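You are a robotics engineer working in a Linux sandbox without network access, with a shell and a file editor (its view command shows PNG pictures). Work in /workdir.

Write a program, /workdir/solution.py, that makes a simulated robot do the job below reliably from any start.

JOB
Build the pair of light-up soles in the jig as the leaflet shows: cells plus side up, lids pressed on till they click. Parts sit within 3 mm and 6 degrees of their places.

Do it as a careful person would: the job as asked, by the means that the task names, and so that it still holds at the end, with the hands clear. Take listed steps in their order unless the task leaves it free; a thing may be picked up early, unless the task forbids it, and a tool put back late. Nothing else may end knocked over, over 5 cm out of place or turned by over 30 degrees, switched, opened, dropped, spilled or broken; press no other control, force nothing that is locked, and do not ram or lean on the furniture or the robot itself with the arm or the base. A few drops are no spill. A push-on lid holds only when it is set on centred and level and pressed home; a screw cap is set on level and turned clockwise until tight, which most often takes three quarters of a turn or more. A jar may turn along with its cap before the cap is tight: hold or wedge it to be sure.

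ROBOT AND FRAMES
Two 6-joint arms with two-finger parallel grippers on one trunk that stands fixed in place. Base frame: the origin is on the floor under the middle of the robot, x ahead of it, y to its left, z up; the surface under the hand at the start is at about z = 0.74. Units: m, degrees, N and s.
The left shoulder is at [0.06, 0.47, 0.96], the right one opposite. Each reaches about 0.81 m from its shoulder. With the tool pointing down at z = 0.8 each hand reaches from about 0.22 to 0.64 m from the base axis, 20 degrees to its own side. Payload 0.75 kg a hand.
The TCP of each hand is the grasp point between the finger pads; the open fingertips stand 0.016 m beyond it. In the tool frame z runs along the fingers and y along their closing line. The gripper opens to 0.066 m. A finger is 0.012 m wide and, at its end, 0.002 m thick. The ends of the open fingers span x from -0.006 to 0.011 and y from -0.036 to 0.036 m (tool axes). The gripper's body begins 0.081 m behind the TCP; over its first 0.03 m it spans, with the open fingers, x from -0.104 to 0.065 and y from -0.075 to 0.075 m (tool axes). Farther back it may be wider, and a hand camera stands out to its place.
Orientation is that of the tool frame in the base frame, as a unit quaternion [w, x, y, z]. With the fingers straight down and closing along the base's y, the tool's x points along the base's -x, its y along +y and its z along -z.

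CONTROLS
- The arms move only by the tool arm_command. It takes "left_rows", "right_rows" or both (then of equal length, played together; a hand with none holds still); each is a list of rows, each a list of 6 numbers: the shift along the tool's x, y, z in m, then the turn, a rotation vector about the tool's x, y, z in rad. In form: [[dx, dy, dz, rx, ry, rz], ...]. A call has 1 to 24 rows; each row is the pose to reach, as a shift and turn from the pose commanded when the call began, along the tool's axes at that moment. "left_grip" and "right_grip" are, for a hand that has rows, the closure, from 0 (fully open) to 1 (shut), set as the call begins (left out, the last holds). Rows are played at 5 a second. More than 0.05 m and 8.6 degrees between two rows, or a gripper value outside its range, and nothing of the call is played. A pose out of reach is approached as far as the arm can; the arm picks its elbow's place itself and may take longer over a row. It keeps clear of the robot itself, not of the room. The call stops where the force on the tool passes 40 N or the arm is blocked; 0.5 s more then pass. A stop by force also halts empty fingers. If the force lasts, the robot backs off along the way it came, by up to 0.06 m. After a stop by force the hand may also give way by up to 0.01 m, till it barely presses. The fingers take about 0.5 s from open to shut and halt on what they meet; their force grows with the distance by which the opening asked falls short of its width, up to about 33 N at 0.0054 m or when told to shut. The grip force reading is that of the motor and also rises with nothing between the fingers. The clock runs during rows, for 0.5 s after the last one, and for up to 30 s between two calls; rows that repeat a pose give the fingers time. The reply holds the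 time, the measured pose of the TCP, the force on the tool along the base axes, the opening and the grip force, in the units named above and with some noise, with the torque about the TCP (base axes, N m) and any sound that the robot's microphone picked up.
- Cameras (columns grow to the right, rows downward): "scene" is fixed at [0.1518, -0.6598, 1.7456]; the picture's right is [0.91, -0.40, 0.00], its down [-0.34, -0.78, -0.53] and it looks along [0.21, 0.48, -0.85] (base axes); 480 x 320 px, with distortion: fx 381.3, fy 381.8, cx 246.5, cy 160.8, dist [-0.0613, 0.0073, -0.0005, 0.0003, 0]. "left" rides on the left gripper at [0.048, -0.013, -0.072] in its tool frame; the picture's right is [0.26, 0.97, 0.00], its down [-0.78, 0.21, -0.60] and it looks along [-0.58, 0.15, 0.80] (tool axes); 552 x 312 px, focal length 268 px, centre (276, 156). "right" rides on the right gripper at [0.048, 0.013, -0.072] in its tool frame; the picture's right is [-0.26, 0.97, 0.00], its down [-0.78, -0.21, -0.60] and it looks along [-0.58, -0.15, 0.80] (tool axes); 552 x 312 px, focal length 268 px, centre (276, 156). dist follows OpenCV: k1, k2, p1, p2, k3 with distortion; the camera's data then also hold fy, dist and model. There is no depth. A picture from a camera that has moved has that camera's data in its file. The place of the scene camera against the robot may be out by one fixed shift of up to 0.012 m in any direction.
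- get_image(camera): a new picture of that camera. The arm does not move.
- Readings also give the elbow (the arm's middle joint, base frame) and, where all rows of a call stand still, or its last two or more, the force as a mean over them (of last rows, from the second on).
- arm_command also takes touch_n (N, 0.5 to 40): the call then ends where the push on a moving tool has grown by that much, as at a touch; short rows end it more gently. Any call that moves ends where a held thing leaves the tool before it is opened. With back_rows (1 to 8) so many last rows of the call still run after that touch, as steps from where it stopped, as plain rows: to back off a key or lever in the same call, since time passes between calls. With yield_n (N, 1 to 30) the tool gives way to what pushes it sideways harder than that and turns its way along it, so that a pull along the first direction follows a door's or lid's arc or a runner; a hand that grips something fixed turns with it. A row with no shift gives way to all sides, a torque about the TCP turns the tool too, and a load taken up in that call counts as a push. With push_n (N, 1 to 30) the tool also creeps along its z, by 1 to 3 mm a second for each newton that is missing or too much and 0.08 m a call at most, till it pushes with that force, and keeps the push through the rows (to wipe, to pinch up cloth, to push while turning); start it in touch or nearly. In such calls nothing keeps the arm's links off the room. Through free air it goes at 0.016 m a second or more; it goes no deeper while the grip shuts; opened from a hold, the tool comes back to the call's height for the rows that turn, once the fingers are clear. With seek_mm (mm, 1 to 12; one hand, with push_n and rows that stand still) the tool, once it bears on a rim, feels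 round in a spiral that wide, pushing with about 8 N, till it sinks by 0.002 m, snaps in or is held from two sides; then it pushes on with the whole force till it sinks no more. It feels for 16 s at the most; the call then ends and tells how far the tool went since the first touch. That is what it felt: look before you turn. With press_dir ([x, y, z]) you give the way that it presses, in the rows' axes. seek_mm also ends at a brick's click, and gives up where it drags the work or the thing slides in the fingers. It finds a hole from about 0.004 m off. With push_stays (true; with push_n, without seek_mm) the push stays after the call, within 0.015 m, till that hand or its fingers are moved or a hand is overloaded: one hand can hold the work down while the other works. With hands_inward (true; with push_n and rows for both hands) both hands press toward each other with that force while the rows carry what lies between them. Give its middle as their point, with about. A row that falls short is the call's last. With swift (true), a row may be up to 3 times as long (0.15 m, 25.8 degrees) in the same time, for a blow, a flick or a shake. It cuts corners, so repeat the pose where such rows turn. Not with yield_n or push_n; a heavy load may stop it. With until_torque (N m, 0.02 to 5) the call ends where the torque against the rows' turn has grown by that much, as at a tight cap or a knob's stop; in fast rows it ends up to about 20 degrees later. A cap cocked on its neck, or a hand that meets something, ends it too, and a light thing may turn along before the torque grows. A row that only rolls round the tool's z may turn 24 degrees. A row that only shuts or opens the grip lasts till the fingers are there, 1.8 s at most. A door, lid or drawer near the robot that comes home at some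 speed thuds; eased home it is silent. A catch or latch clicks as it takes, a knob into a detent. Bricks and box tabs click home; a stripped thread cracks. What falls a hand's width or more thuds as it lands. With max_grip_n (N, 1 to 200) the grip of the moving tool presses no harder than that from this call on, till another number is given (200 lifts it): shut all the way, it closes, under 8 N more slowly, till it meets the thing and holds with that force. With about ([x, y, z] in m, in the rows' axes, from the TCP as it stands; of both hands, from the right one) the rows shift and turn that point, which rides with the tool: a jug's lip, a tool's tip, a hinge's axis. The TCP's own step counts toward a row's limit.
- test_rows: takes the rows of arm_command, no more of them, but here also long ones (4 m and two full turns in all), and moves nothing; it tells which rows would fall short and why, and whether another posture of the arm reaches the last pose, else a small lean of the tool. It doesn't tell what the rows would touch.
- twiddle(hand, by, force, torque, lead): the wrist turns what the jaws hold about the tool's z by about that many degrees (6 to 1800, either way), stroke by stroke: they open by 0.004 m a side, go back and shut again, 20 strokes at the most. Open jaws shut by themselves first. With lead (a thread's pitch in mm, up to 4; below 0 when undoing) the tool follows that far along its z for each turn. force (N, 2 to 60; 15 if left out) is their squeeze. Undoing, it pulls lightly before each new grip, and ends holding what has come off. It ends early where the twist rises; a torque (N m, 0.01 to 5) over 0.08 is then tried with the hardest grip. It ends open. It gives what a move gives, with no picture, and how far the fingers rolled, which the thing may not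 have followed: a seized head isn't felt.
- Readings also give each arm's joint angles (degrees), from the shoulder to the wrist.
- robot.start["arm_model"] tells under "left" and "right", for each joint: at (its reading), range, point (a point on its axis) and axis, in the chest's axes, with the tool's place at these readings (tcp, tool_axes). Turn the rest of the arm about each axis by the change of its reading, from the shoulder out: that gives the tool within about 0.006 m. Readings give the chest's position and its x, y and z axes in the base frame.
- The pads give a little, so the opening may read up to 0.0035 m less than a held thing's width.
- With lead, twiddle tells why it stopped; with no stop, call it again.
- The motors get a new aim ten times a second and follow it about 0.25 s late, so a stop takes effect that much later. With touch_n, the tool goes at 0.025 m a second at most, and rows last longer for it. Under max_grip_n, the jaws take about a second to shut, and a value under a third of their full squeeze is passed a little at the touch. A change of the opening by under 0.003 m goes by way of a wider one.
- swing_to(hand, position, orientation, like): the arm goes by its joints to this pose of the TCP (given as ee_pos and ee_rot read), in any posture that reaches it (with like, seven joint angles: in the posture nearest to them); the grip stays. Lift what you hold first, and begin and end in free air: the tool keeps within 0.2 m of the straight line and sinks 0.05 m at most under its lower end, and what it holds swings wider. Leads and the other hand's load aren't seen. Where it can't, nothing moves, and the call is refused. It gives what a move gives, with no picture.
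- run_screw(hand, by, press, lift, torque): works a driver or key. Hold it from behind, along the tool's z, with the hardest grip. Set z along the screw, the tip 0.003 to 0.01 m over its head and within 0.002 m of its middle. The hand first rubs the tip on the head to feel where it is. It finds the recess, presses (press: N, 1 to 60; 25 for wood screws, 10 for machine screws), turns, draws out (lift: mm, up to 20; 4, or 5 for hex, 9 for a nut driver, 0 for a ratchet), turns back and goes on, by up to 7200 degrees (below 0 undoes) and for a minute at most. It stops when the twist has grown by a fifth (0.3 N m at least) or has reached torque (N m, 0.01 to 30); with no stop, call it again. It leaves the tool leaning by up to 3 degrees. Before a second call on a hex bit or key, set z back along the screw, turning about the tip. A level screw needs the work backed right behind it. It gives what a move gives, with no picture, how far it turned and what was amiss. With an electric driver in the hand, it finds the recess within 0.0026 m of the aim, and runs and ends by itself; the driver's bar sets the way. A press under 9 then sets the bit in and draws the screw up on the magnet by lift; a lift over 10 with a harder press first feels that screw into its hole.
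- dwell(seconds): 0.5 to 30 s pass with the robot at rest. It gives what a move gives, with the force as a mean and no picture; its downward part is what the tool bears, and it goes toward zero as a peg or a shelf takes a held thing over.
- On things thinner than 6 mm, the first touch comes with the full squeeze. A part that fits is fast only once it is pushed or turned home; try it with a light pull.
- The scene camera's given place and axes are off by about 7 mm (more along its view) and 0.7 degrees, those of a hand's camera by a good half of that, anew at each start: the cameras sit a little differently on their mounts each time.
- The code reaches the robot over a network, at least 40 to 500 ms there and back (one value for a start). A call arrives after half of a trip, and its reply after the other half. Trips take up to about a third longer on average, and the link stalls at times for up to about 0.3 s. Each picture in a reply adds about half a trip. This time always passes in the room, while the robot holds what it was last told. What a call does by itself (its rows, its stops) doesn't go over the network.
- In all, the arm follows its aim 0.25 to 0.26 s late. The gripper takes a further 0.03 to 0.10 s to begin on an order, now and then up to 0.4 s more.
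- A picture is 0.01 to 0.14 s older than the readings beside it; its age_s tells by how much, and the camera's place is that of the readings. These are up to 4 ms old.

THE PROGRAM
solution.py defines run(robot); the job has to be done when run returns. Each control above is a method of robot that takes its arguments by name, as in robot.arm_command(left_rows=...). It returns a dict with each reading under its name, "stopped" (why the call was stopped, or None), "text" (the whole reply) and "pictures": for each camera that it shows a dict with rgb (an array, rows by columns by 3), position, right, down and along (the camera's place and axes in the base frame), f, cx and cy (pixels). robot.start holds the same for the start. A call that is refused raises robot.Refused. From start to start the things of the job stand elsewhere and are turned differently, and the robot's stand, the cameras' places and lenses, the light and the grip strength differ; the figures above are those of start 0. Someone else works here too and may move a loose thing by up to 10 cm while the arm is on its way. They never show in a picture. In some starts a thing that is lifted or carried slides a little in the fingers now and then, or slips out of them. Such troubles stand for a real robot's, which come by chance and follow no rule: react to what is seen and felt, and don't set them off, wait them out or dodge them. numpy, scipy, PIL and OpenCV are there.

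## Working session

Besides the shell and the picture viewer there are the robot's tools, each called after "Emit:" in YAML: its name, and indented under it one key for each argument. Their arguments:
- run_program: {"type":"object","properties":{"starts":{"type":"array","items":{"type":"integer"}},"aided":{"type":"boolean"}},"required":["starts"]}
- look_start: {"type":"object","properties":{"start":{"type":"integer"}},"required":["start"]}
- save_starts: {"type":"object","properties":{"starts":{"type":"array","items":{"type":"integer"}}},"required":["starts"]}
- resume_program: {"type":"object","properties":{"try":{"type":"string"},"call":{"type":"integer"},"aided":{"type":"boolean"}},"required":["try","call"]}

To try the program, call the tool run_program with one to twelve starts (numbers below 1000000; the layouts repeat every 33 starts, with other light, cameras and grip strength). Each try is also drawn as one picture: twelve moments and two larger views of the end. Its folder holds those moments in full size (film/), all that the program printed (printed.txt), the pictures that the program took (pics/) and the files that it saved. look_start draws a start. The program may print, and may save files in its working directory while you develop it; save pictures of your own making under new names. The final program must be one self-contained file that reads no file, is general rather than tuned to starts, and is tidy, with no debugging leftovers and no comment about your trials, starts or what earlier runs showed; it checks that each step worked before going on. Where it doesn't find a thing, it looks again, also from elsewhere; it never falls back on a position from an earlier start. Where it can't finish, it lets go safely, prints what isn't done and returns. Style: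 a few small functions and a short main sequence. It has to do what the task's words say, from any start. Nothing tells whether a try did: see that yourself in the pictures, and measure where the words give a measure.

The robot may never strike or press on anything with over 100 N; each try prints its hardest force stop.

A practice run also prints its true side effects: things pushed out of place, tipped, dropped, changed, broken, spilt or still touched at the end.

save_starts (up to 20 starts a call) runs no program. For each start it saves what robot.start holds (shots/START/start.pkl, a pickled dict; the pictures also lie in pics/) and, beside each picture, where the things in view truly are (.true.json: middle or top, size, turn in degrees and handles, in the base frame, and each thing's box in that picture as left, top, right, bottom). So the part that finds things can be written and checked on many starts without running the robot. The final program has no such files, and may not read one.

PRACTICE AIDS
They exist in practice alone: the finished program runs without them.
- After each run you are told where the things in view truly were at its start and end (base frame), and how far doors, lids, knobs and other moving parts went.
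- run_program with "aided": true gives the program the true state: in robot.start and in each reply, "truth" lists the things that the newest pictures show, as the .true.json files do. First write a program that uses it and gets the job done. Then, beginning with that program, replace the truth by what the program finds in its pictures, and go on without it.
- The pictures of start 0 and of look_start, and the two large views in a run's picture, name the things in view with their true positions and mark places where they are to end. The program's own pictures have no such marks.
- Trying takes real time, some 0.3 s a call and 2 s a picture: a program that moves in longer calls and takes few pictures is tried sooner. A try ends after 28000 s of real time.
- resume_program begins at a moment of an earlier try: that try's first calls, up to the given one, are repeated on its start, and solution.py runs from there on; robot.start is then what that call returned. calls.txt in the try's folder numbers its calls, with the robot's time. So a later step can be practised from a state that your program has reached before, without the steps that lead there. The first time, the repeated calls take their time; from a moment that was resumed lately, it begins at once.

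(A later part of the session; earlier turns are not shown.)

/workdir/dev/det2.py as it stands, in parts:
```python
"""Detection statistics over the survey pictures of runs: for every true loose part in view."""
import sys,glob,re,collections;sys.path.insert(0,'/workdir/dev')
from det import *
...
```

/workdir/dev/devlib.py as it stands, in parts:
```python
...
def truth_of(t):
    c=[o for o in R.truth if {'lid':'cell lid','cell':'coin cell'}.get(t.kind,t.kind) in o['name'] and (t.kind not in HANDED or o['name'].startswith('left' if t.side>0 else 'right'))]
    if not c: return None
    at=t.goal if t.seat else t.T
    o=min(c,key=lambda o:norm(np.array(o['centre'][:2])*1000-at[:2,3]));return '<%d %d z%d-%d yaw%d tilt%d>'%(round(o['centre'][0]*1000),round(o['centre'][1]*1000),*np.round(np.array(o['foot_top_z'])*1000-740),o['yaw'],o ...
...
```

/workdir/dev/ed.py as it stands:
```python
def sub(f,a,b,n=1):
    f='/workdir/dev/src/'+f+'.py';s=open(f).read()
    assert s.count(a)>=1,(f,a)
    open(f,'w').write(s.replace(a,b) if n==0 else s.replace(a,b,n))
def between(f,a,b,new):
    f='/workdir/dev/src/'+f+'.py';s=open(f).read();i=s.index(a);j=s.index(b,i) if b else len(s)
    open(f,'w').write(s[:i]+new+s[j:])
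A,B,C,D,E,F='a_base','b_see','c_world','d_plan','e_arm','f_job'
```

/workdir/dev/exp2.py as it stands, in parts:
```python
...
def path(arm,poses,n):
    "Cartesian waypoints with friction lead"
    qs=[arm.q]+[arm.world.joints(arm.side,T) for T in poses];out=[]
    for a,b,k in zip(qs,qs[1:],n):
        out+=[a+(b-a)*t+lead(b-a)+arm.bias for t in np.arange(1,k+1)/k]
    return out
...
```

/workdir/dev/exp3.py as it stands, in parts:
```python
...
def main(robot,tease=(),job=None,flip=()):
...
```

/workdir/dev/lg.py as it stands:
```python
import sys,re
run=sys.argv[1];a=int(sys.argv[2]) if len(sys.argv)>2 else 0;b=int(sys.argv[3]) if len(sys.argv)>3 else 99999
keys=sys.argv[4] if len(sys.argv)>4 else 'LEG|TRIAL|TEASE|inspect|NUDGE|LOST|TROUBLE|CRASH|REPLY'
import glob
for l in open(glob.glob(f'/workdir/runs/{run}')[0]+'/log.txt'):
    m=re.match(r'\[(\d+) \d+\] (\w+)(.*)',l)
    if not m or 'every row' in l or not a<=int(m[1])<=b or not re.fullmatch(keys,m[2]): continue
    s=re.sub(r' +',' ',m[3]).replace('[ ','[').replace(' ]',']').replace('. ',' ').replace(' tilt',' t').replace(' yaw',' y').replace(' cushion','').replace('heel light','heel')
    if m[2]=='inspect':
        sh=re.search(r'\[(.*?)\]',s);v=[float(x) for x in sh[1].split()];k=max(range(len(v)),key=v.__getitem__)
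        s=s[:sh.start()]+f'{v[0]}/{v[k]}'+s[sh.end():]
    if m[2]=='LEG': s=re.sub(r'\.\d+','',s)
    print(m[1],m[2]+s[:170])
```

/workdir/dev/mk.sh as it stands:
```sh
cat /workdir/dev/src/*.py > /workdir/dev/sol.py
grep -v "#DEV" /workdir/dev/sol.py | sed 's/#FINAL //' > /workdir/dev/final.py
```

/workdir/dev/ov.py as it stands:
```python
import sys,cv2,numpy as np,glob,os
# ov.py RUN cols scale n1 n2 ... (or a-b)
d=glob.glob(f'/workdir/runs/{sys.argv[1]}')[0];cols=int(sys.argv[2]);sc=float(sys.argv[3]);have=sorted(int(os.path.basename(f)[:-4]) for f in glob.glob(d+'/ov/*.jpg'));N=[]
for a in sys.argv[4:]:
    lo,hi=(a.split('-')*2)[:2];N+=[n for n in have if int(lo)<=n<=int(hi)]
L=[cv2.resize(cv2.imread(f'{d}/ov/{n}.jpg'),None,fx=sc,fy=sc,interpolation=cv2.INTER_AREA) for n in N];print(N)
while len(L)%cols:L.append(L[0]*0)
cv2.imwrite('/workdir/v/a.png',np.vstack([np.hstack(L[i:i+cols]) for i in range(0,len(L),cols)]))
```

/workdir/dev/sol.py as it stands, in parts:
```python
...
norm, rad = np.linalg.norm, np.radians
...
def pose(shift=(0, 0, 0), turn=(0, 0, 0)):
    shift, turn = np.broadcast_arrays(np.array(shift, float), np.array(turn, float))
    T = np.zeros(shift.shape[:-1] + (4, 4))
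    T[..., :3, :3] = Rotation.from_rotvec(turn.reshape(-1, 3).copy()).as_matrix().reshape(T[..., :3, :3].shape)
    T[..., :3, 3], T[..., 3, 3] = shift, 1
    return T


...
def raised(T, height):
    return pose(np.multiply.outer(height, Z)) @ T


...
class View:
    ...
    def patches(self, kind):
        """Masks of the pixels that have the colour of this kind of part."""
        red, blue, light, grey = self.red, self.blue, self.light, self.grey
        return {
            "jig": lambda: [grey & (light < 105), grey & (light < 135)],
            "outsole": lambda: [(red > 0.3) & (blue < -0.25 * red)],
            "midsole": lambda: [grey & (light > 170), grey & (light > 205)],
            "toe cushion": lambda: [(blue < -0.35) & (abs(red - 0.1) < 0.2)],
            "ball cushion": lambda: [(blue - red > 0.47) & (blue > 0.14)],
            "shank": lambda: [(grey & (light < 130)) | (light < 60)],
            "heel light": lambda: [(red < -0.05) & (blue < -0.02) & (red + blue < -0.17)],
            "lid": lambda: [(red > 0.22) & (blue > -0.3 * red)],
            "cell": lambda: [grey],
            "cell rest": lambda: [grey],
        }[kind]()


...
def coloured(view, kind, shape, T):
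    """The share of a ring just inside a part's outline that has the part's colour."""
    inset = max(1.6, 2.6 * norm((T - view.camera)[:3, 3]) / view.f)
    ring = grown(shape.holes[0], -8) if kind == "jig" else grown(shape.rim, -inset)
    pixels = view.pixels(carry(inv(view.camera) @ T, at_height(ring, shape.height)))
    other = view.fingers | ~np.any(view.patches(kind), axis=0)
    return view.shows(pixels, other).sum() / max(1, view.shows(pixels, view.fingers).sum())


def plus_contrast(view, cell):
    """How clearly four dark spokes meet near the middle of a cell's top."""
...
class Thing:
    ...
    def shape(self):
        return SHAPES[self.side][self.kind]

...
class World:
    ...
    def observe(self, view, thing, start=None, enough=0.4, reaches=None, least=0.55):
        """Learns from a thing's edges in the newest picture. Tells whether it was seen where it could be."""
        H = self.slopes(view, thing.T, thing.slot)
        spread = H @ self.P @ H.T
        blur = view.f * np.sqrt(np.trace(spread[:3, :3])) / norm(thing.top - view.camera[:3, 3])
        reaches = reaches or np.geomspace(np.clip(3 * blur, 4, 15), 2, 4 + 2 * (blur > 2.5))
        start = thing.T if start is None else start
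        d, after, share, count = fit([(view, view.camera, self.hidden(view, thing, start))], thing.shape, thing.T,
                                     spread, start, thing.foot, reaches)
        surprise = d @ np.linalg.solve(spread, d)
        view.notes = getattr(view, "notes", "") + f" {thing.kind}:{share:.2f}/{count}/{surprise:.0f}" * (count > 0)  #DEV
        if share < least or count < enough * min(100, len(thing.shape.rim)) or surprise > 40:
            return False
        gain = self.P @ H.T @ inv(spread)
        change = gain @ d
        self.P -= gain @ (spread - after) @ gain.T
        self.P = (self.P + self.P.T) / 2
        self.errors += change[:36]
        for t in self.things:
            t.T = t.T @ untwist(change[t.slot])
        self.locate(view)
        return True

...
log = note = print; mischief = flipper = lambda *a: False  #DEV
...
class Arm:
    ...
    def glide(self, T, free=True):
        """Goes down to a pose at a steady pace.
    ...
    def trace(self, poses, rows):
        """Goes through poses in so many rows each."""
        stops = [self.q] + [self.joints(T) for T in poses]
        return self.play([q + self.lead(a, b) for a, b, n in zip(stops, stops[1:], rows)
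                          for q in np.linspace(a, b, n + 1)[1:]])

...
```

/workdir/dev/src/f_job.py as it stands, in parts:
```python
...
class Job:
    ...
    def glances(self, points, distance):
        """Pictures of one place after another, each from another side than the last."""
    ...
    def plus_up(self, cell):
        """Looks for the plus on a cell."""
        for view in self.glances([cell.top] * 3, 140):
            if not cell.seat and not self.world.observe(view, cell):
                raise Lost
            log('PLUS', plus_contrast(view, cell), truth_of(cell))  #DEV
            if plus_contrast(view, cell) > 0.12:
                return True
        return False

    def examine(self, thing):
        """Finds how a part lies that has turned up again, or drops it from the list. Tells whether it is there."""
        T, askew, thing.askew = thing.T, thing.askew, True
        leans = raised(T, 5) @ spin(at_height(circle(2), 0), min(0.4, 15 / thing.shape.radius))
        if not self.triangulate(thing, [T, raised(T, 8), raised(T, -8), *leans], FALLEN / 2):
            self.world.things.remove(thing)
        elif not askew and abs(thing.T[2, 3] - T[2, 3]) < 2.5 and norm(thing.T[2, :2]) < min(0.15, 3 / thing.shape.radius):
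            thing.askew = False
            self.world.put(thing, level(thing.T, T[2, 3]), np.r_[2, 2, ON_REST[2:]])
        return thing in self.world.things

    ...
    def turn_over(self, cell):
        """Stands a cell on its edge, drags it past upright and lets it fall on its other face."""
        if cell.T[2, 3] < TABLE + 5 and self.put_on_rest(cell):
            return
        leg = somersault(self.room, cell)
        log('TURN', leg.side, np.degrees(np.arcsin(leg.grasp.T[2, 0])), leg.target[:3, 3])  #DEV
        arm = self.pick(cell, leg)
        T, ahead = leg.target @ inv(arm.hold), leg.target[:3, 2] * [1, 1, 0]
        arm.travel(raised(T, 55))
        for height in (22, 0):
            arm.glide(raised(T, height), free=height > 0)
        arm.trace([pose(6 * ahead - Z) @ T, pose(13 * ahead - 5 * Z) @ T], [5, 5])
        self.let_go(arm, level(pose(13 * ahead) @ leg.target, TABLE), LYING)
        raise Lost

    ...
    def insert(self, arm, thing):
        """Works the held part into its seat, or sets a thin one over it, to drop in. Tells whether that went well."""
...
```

```bash
cd /workdir; for s in 58 59 60 61 62 63 64 65; do echo == $s $(grep -h SURVEY runs/025_start$s/log.txt | sed 's/SURVEY//'); python3 dev/lg.py 025_start$s 0 3000 'TURN|LEG|width|LOST|REPLY stopped|FLIP|TROUBLE|BARRED' | sed -E 's/REPLY stopped in (row [0-9]+).*left the tool.*/DROP \1 /; s/ 19.78//; s/ y-?[0-9]+ t/ t/; s/^[0-9]+ //' | tr '\n' '|' | cut -c1-1000; echo; done
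```

```text
== 58 [44 73] 122222212 [135 271] 122222212
TURN 1 36.00 [300 -190 748.4]|width 18.60 <631 458 z16-20 t1>|LOST cell <309 -189 z0-3 t0>|TROUBLE 1 the cell is out of reach|TROUBLE -1 the cell is out of reach|

== 59 [43 68] 122222212 [85 163] 122222222
TURN 1 36.00 [540 410 748.4]|width 18.70 <444 411 z16-20 t3>|LOST cell <531 408 z-1-21 t97>|TURN -1 36.00 [260 -165 748.4]|width 18.60 <628 -391 z16-19 t0>|LOST cell <268 -180 z0-3 t180>|LEG rest -1 True 6 [630 -385 756]|width 18.70 <268 -180 z0-3 t180>|LOST cell <625 -388 z16-19 t180>|LOST cell <625 -388 z16-19 t180>|LOST cell <625 -388 z16-19 t180>|TROUBLE 1 no cell is to be found|

== 60 [42 77] 122222202 [132 288] 122222212
TURN 1 36.00 [400 435 748.4]|LOST cell <551 409 z16-19 t0>|TURN 1 36.00 [440 360 748.4]|width 18.60 <551 409 z16-19 t0>|LOST cell <439 371 z0-3 t180>|LEG rest 1 True -0 [554 406 756]|width 18.40 <439 370 z0-3 t180>|LOST cell <608 412 z17-20 t0>|FLIP 1 steps 3 ok|

== 61 [45 79] 122221202 [87 176] 122222222
TURN 1 36.00 [520 435 748.4]|width 18.60 <609 490 z16-19 t1>|LOST cell <522 446 z0-3 t180>|LEG rest 1 True 6 [605 494 756]|width 18.60 <522 446 z0-3 t180>|LOST cell <608 488 z16-19 t180>|LOST cell <608 488 z16-19 t180>|LOST cell <608 488 z16-19 t180>|LOST cell <608 488 z16-19 t180>|TURN 1 36.00 [520 435 748.4]|width 18.70 <608 488 z16-19 t180>|LOST cell <527 442 z0-3 t0>|FLIP 1 steps 3 ok|TURN -1 36.00 [400 -415 748.4]|width 19.00 <627 -253 z16-19 t0>|LOST cell <401 -399 z0-3 t180>|LEG rest -1 True 12 [632 -248 756]|width 18.50 <403 -401 z0-4 t180>|TURN -1 36.00 [400 -415 748.4]|width 18.70 <627 -251 z16-19 t179>|LOST cell <401 -402 z0-3 t0>|FLIP -1 steps 3 ok|

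== 62 [42 74] 122222202 [130 274] 122222212
TURN 1 36.00 [260 160 748.4]|width 20.80 <642 402 z16-19 t0>|LOST cell <263 174 z0-3 t180>|LEG rest 1 True 12 [651 393 756]|width 18.90 <263 173 z0-3 t180>|LOST cell <644 401 z16-19 t180>|TURN 1 36.00 [260 160 748.4]|width 18.80 <647 399 z16-20 t177>|LOST cell <263 179 z0-3 t0>|FLIP 1 steps 3 ok|TURN -1 36.00 [300 -190 748.4]|width 18.80 <557 -339 z16-20 t1>|LOST cell <303 -197 z0-3 t180>|LEG rest -1 True 6 [557 -348 756]|width 18.60 <303 -198 z0-4 t180>|LOST cell <555 -340 z16-19 t180>|LOST cell <555 -340 z16-19 t180>|LOST cell <555 -340 z16-19 t180>|LOST cell <555 -340 z16-19 t180>|LOST cell <555 -340 z16-19 t180>|LOST cell <555 -340 z16-19 t180>|LOST cell <555 -340 z16-19 t180>|TURN -1 36.00 [500 -415 748.4]|width 18.70 <555 -340 z16-19 t180>|LOST cell <505 -414 z17-20 t180>|TROUBLE -1 the cell is out of reach|

== 63 [48 85] 122222202 [129 264] 122222212
TURN 1 36.00 [260 110 748.4]|width 18.90 <484 408 z16-19 t0>|LOST cell <264 132 z0-3 t180>|LEG rest 1 True 6 [488 407 756]|width 18.90 <264 130 z0-4 t178>|TURN 1 36.00 [260 110 748.4]|width 18.60 <484 404 z16-19 t180>|LOST cell <265 124 z0-3 t0>|FLIP 1 steps 3 ok|TURN -1 36.00 [260 -215 748.4]|width 18.70 <618 -235 z16-20 t2>|LOST cell <267 -221 z0-3 t180>|LEG rest -1 True 12 [623 -239 756]|width 18.70 <267 -221 z0-3 t180>|TURN -1 36.00 [260 -215 748.4]|width 18.70 <618 -238 z16-19 t180>|LOST cell <239 -196 z0-3 t0>|FLIP -1 steps 3 ok|

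== 64 [44 88] 122222212 [140 344] 122222212
TURN 1 36.00 [320 260 748.4]|width 18.50 <634 453 z16-20 t2>|LOST cell <330 269 z0-3 t180>|LEG rest 1 True 6 [627 462 756.]|width 18.60 <331 267 z0-3 t180>|TURN 1 36.00 [320 260 748.4]|width 18.70 <636 451 z15-21 t175>|LOST cell <334 267 z0-3 t0>|FLIP 1 steps 3 ok|TURN -1 36.00 [400 -315 748.4]|width 19.00 <539 -301 z16-20 t1>|LOST cell <408 -330 z0-3 t180>|LEG rest -1 True 6 [542 -295 756]|width 19.10 <408 -329 z0-3 t180>|TURN -1 36.00 [400 -315 748.4]|width 18.70 <539 -303 z16-19 t180>|LOST cell <406 -331 z0-3 t0>|FLIP -1 steps 3 ok|

== 65 [47 70] 122222202 [135 258] 122222212
TURN 1 36.00 [420 435 748.4]|width 18.90 <594 404 z16-20 t1>|LOST cell <421 444 z0-3 t180>|LEG rest 1 True 6 [595 401 756]|width 19.00 <421 447 z0-4 t179>|LOST cell <594 405 z16-19 t180>|LOST cell <594 405 z16-19 t180>|TURN 1 36.00 [320 35 748.4]|width 18.90 <595 405 z16-20 t179>|LOST cell <316 36 z0-3 t180>|LEG rest 1 True 6 [595 401 756]|width 19.10 <315 35 z0-4 t178>|TURN 1 36.00 [420 435 748.4]|width 18.60 <593 402 z16-19 t179>|LOST cell <424 443 z0-3 t0>|FLIP 1 steps 5 ok|TURN -1 36.00 [440 -440 748.4]|width 18.90 <629 -449 z16-20 t1>|LOST cell <448 -445 z0-3 t180>|LEG rest -1 True 6 [628 -452 756.]|width 18.80 <448 -445 z0-3 t180>|LOST cell <629 -448 z16-19 t180>|LOST cell <629 -448 z16-19 t180>|LOST cell <629 -448 z16-19 t180>|LOST cell <629 -448 z16-19 t180>|LOST cell <629 -448 z16-19 t180>|LOST cell <629 -448 z16-19 t180>|LOST cell <629 -448 z16-19 t180>|LOST cell <629 -448 z16-19 t180>|LOST cell <629 -448 z16-19 t180>|LOST cell <629 -448 z16-19 t180>|FLIP -1 steps 2 FAILED|
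```

```bash
cd /workdir && python3 dev/lg.py 025_start65 430 520 'pic|LOST|PLUS|inspect|LEG' | cut -c1-110 | head -50
```

```text
432 PLUS -0.0077619553 <448 -445 z0-3 y130 t180>
432 LEG rest -1 True 6 [628 -452 756.]
432 pic 432 cell:0.88/41/0
437 pic 437 cell:0.77/41/0
439 pic 439 cell:0.81/41/0
442 pic 442 cell:0.86/23/0
447 pic 447 cell rest:0.98/59/2
449 pic 449 cell rest:0.98/56/1
454 PLUS 0.0027246475 <629 -448 z16-19 y28 t180>
454 pic 454 cell rest:0.98/82/0 cell:0.85/41/0
456 PLUS -0.01415205 <629 -448 z16-19 y28 t180>
456 pic 456 cell rest:0.99/66/0 cell:0.67/41/1
460 LOST cell <629 -448 z16-19 y28 t180>
460 pic 460 cell rest:0.97/67/1 cell:0.52/41/0
463 pic 463 jig:0.75/53/0 cell rest:0.99/82/1 cell rest:0.99/82/0 outsole:0.84/329/4
465 pic 465 cell rest:0.98/64/2
469 pic 469 jig:0.84/63/1 cell rest:0.98/64/1
473 inspect cell 8.8/8.8 [0.3 -0 -1.6 0.5 -0.7 0.] proud None <629 -448 z16-19 y28 t180>
473 pic 473 cell rest:0.93/70/1
476 PLUS -0.00062704086 <629 -448 z16-19 y28 t180>
476 pic 476 cell rest:0.98/82/0 cell:0.75/41/0
479 LOST cell <629 -448 z16-19 y28 t180>
479 pic 479 jig:0.93/13/1 cell rest:0.97/64/2 cell:0.44/41/0
482 pic 482 jig:0.75/55/0 cell rest:0.98/82/1 cell rest:0.99/82/0 outsole:0.84/327/2
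484 pic 484 cell rest:0.97/63/0
488 pic 488 jig:0.77/63/0 cell rest:0.98/63/0
492 inspect cell 8.5/8.5 [0.4 -0.1 -1.7 -0.1 -1.1 0.] proud None <629 -448 z16-19 y28 t180>
492 pic 492 cell rest:0.93/67/1
495 PLUS 0.0014638901 <629 -448 z16-19 y28 t180>
495 pic 495 cell rest:0.98/82/1 cell:0.74/41/0
498 LOST cell <629 -448 z16-19 y28 t180>
498 pic 498 jig:0.95/14/0 cell rest:0.98/65/1 cell:0.47/41/0
501 pic 501 jig:0.75/54/0 cell rest:0.99/82/0 cell rest:0.99/82/0 outsole:0.85/328/3
503 pic 503 cell rest:0.97/64/0
507 pic 507 jig:0.73/65/0 cell rest:0.98/63/0
511 inspect cell 8.9/8.9 [0.3 0.1 -1.5 0.7 -0.9 0.] proud None <629 -448 z16-19 y28 t180>
511 pic 511 cell rest:0.94/69/0
514 PLUS 0.00040864944 <629 -448 z16-19 y28 t180>
514 pic 514 cell rest:0.98/82/0 cell:0.75/41/0
517 LOST cell <629 -448 z16-19 y28 t180>
517 pic 517 cell rest:0.98/65/0 cell:0.45/41/0
520 pic 520 jig:0.76/58/0 cell rest:0.99/82/0 cell rest:0.99/82/0 outsole:0.85/328/1
```

```bash
cd /workdir && python3 dev/ov.py 025_start65 3 0.8 454 456 460 476 479 498
```

```text
[454, 456, 460, 476, 479, 498]
```

View /workdir/v/a.png

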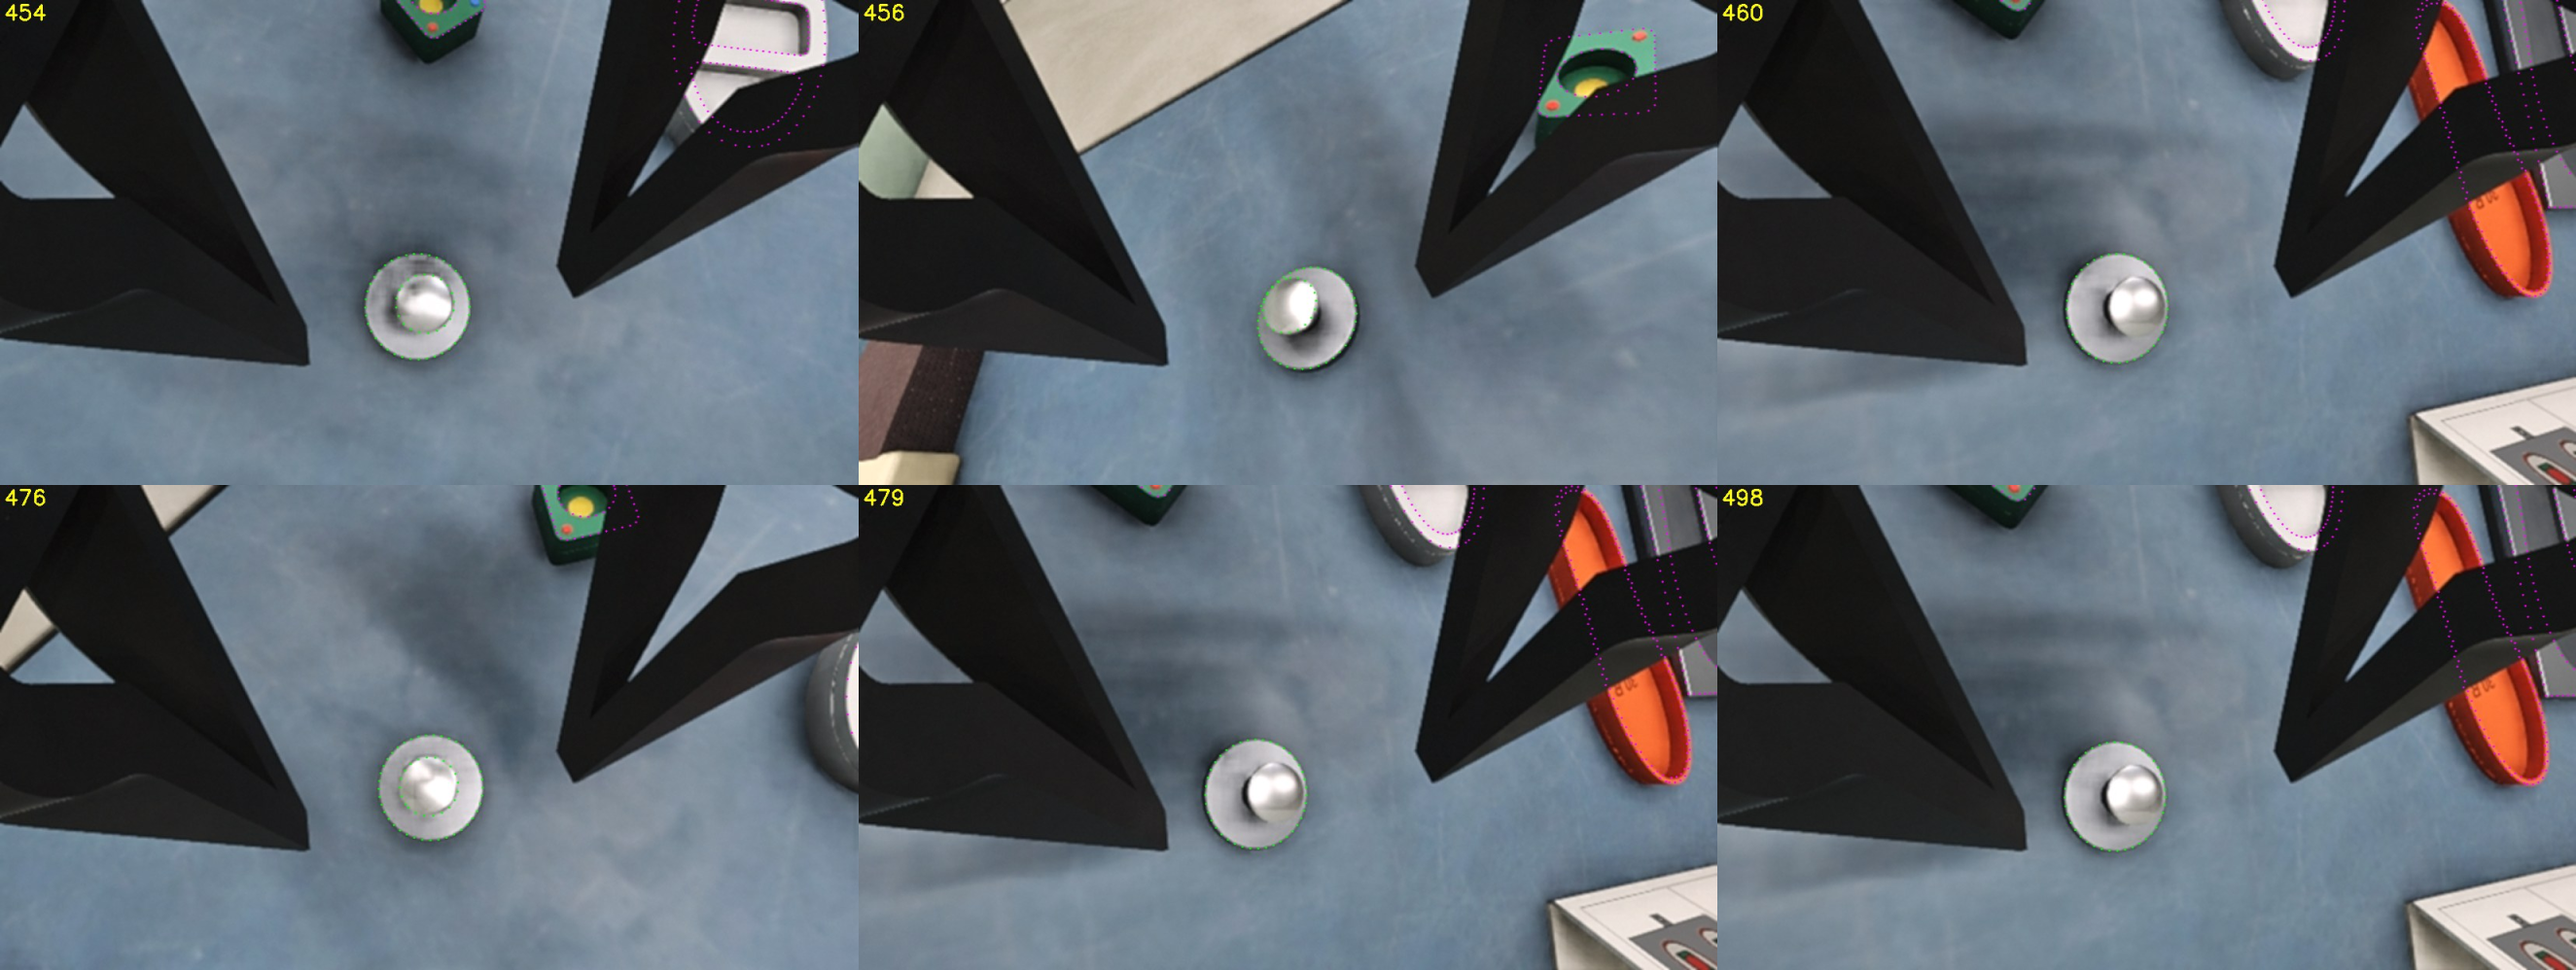

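```bash
cd /workdir && cat > /tmp/e4.py <<'E'
import sys;sys.path.insert(0,'/workdir/dev')
from ed import *
sub(B,'''    inset = max(1.6, 2.6 * norm((T - view.camera)[:3, 3]) / view.f)
''','''    inset = 1.6 if shape.holes else max(1.6, 2.6 * norm((T - view.camera)[:3, 3]) / view.f)
''')
sub(C,'''if share < least or count < enough''','''if share < least - 0.12 * (thing.kind == "cell") or count < enough''')
between(F,'''        """Looks for the plus on a cell."""''','''    def examine''','''        """Looks for the plus on a cell."""
        seen = False
        for view in self.glances([cell.top] * 3, 140):
            if cell.seat or self.world.observe(view, cell):
                seen = True
                log('PLUS', plus_contrast(view, cell), truth_of(cell))  #DEV
                if plus_contrast(view, cell) > 0.12:
                    return True
        if not seen:
            raise Lost
        return False

''')
sub(F,'''        for height in (22, 0):
            arm.glide(raised(T, height), free=height > 0)
        arm.trace([pose(6 * ahead - Z) @ T, pose(13 * ahead - 5 * Z) @ T], [5, 5])
''','''        for height in (22, -1.5):
            arm.glide(raised(T, height), free=height > 0)
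        arm.trace([pose(step * ahead - (1 + 0.4 * step) * Z) @ T for step in (5, 10, 15)], [4, 4, 4])
''')
E
python3 /tmp/e4.py; sh dev/mk.sh; sed -n '/def plus_up/,/def examine/p' dev/src/f_job.py | head -3; python3 dev/det2.py '024_start[34][3579]' shank,heel,ball,outsole,lid,toe 2>&1 | cut -c1-330
```

```text
    def plus_up(self, cell):
        """Looks for the plus on a cell."""
        seen = False
024_start33 shank1:3/3 ball1:3/3 outsole1:4/5 lid1:1/1 heel1:2/2 shank-1:0/2 ball-1:0/2 outsole-1:0/5 toe1:3/4 lid-1:4/4 heel-1:2/2 toe-1:1/1 
024_start35 shank1:3/3 heel1:3/3 outsole1:4/4 toe-1:3/3 ball1:5/5 shank-1:1/1 toe1:3/3 outsole-1:1/1 lid-1:2/2 
024_start39 shank1:4/4 heel1:3/3 ball1:4/4 outsole1:3/3 lid1:3/3 heel-1:6/6 ball-1:3/4 toe1:3/3 toe-1:1/1 lid-1:1/1 outsole-1:5/5 shank-1:2/2 
024_start43 ball1:7/7 lid-1:4/4 toe-1:5/5 outsole1:6/6 shank1:2/2 heel1:2/2 lid1:3/3 shank-1:4/4 toe1:0/2 heel-1:5/5 ball-1:5/5 outsole-1:2/2 [(27, 'toe', [404.0, -429.0], 1.95), (29, 'toe', [404.0, -429.0], 1.93), (36, 'toe', [404.0, -429.0], 1.89), (38, 'toe', [404.0, -430.0], 1.95), (66, 'toe', [404.0, -429.0], 1.86), (76, 't
024_start47 heel1:2/3 shank1:1/1 outsole1:5/6 toe-1:1/1 ball1:1/1 outsole-1:3/4 lid1:1/1 lid-1:4/4 shank-1:2/2 heel-1:2/2 ball-1:2/2 toe1:2/2 
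{'shank': '22/24', 'ball': '30/33', 'outsole': '33/41', 'lid': '23/23', 'heel': '27/28', 'toe': '22/25'}
```

```bash
cd /workdir && python3 dev/det.py 024_start33 shank 196 -286 136; cp v/a.png v/b.png; python3 dev/lg.py 024_start33 250 410 'LEG|width' | cut -c1-80 | grep -A1 "ball"
```

```text
279 LEG ball 1 1 True 26 6 [416 28 764.] cost 0
287 width 25.30 26.36 <269 222 z0-9 y-178 t0>
306 LEG ball -1 -1 True 26 -0 [415 -77 763] cost 0
315 width 25.10 26.36 <255 -223 z1-10 y127 t1>
```

View /workdir/v/b.png

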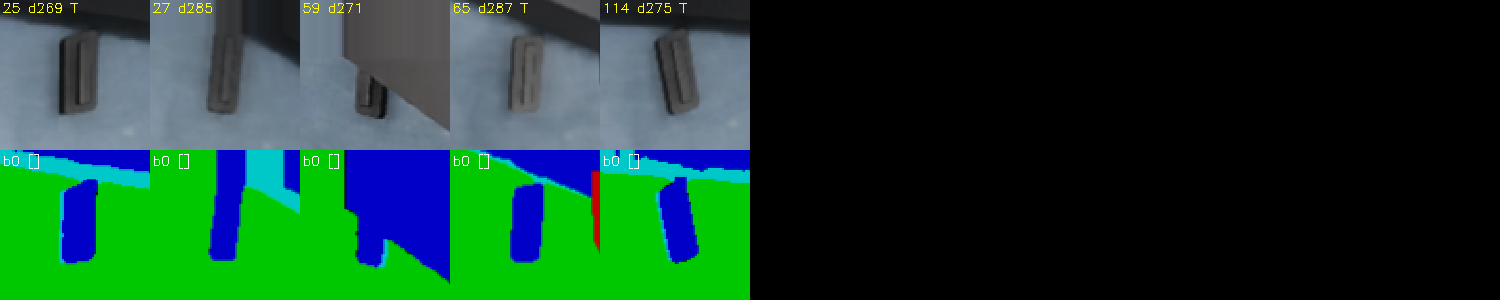

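```bash
cd /workdir && python3 - <<'E'
import sys;sys.path.insert(0,'/workdir/dev')
from ed import *
sub(B,'''[(grey & (light < 130)) | (light < 60)],''','''[(grey & (light < 130)) | (light < 60), grey & (light < 130)],''')
E
sh dev/mk.sh; python3 dev/det2.py '024_start*' shank 2>&1 | cut -c1-200; python3 dev/det.py 024_start33 "ball cushion" 255 -223 136
```

```text
024_start33 shank1:3/3 shank-1:2/2 
024_start34 shank1:3/3 
024_start35 shank1:3/3 shank-1:1/1 
024_start38 shank1:1/1 shank-1:8/8 
024_start39 shank1:4/4 shank-1:2/2 
024_start40 shank1:5/5 shank-1:2/2 
024_start41 shank1:2/2 shank-1:2/3 
024_start43 shank1:2/2 shank-1:4/4 
024_start46 shank1:1/1 shank-1:1/1 
024_start47 shank1:1/1 shank-1:2/2 
024_start55 shank1:2/2 shank-1:2/2 
024_start57 shank1:3/3 shank-1:2/2 
{'shank': '58/59'}
```

View /workdir/v/a.png

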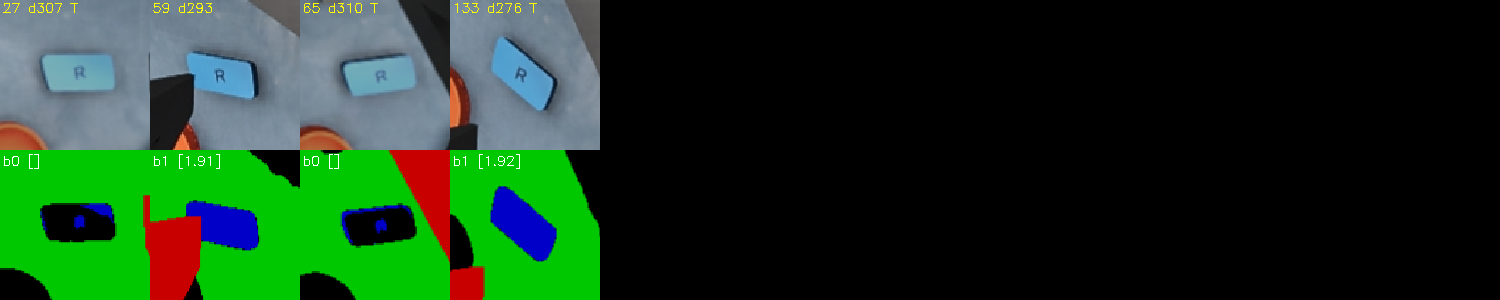

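```bash
cd /workdir && python3 - <<'E'
import sys;sys.path.insert(0,'/workdir/dev')
from ed import *
sub(B,'''[(blue - red > 0.47) & (blue > 0.14)],''','''[(blue - red > 0.47) & (blue > 0.14), (red < -0.29) & (blue > -0.01)],''')
E
sh dev/mk.sh; python3 dev/det2.py '024_start*' ball,midsole 2>&1 | cut -c1-170; time python3 dev/fake.py 23 2>&1 | tail -5
cat > solution.py <<'E'
import sys; sys.path.insert(0,'/workdir/dev')
from exp3 import *
def run(robot): main(robot, flip=(67, 70))
E
```

```text
024_start33 ball1:3/3 midsole-1:2/3 midsole1:1/3 ball-1:2/2 
024_start34 ball1:2/2 midsole1:5/6 midsole-1:1/1 ball-1:1/1 
024_start35 midsole-1:5/6 ball1:5/5 midsole1:1/1 
024_start38 ball1:2/2 ball-1:9/9 midsole1:6/6 midsole-1:4/4 
024_start39 ball1:4/4 midsole-1:3/3 ball-1:3/4 midsole1:5/6 
024_start40 ball1:2/2 midsole-1:2/2 ball-1:3/3 midsole1:0/3 [(27, 'midsole', [517.0, -217.0], 0.96), (34, 'midsole', [516.0, -217.0], 0.97), (40, 'midsole', [516.0, -217.
024_start41 midsole-1:2/2 ball1:2/2 ball-1:4/4 midsole1:1/1 
024_start43 ball1:7/7 midsole-1:1/5 ball-1:5/5 midsole1:2/3 
024_start46 ball1:3/3 midsole-1:2/3 ball-1:5/5 midsole1:2/2 
024_start47 ball1:1/1 midsole-1:0/3 ball-1:2/2 midsole1:3/3 [(19, 'midsole', [685.0, 401.0], 0.97), (20, 'midsole', [685.0, 401.0], 0.98)]
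024_start55 ball1:5/5 midsole1:2/4 midsole-1:1/2 ball-1:1/1 
024_start57 midsole-1:2/2 ball-1:6/6 midsole1:3/5 ball1:3/3 
{'ball': '80/81', 'midsole': '56/79'}
23 left: ([], 2) 838.4000000000414 91.81515216827393
real	1m32.914s
user	1m34.668s
sys	0m0.722s
```

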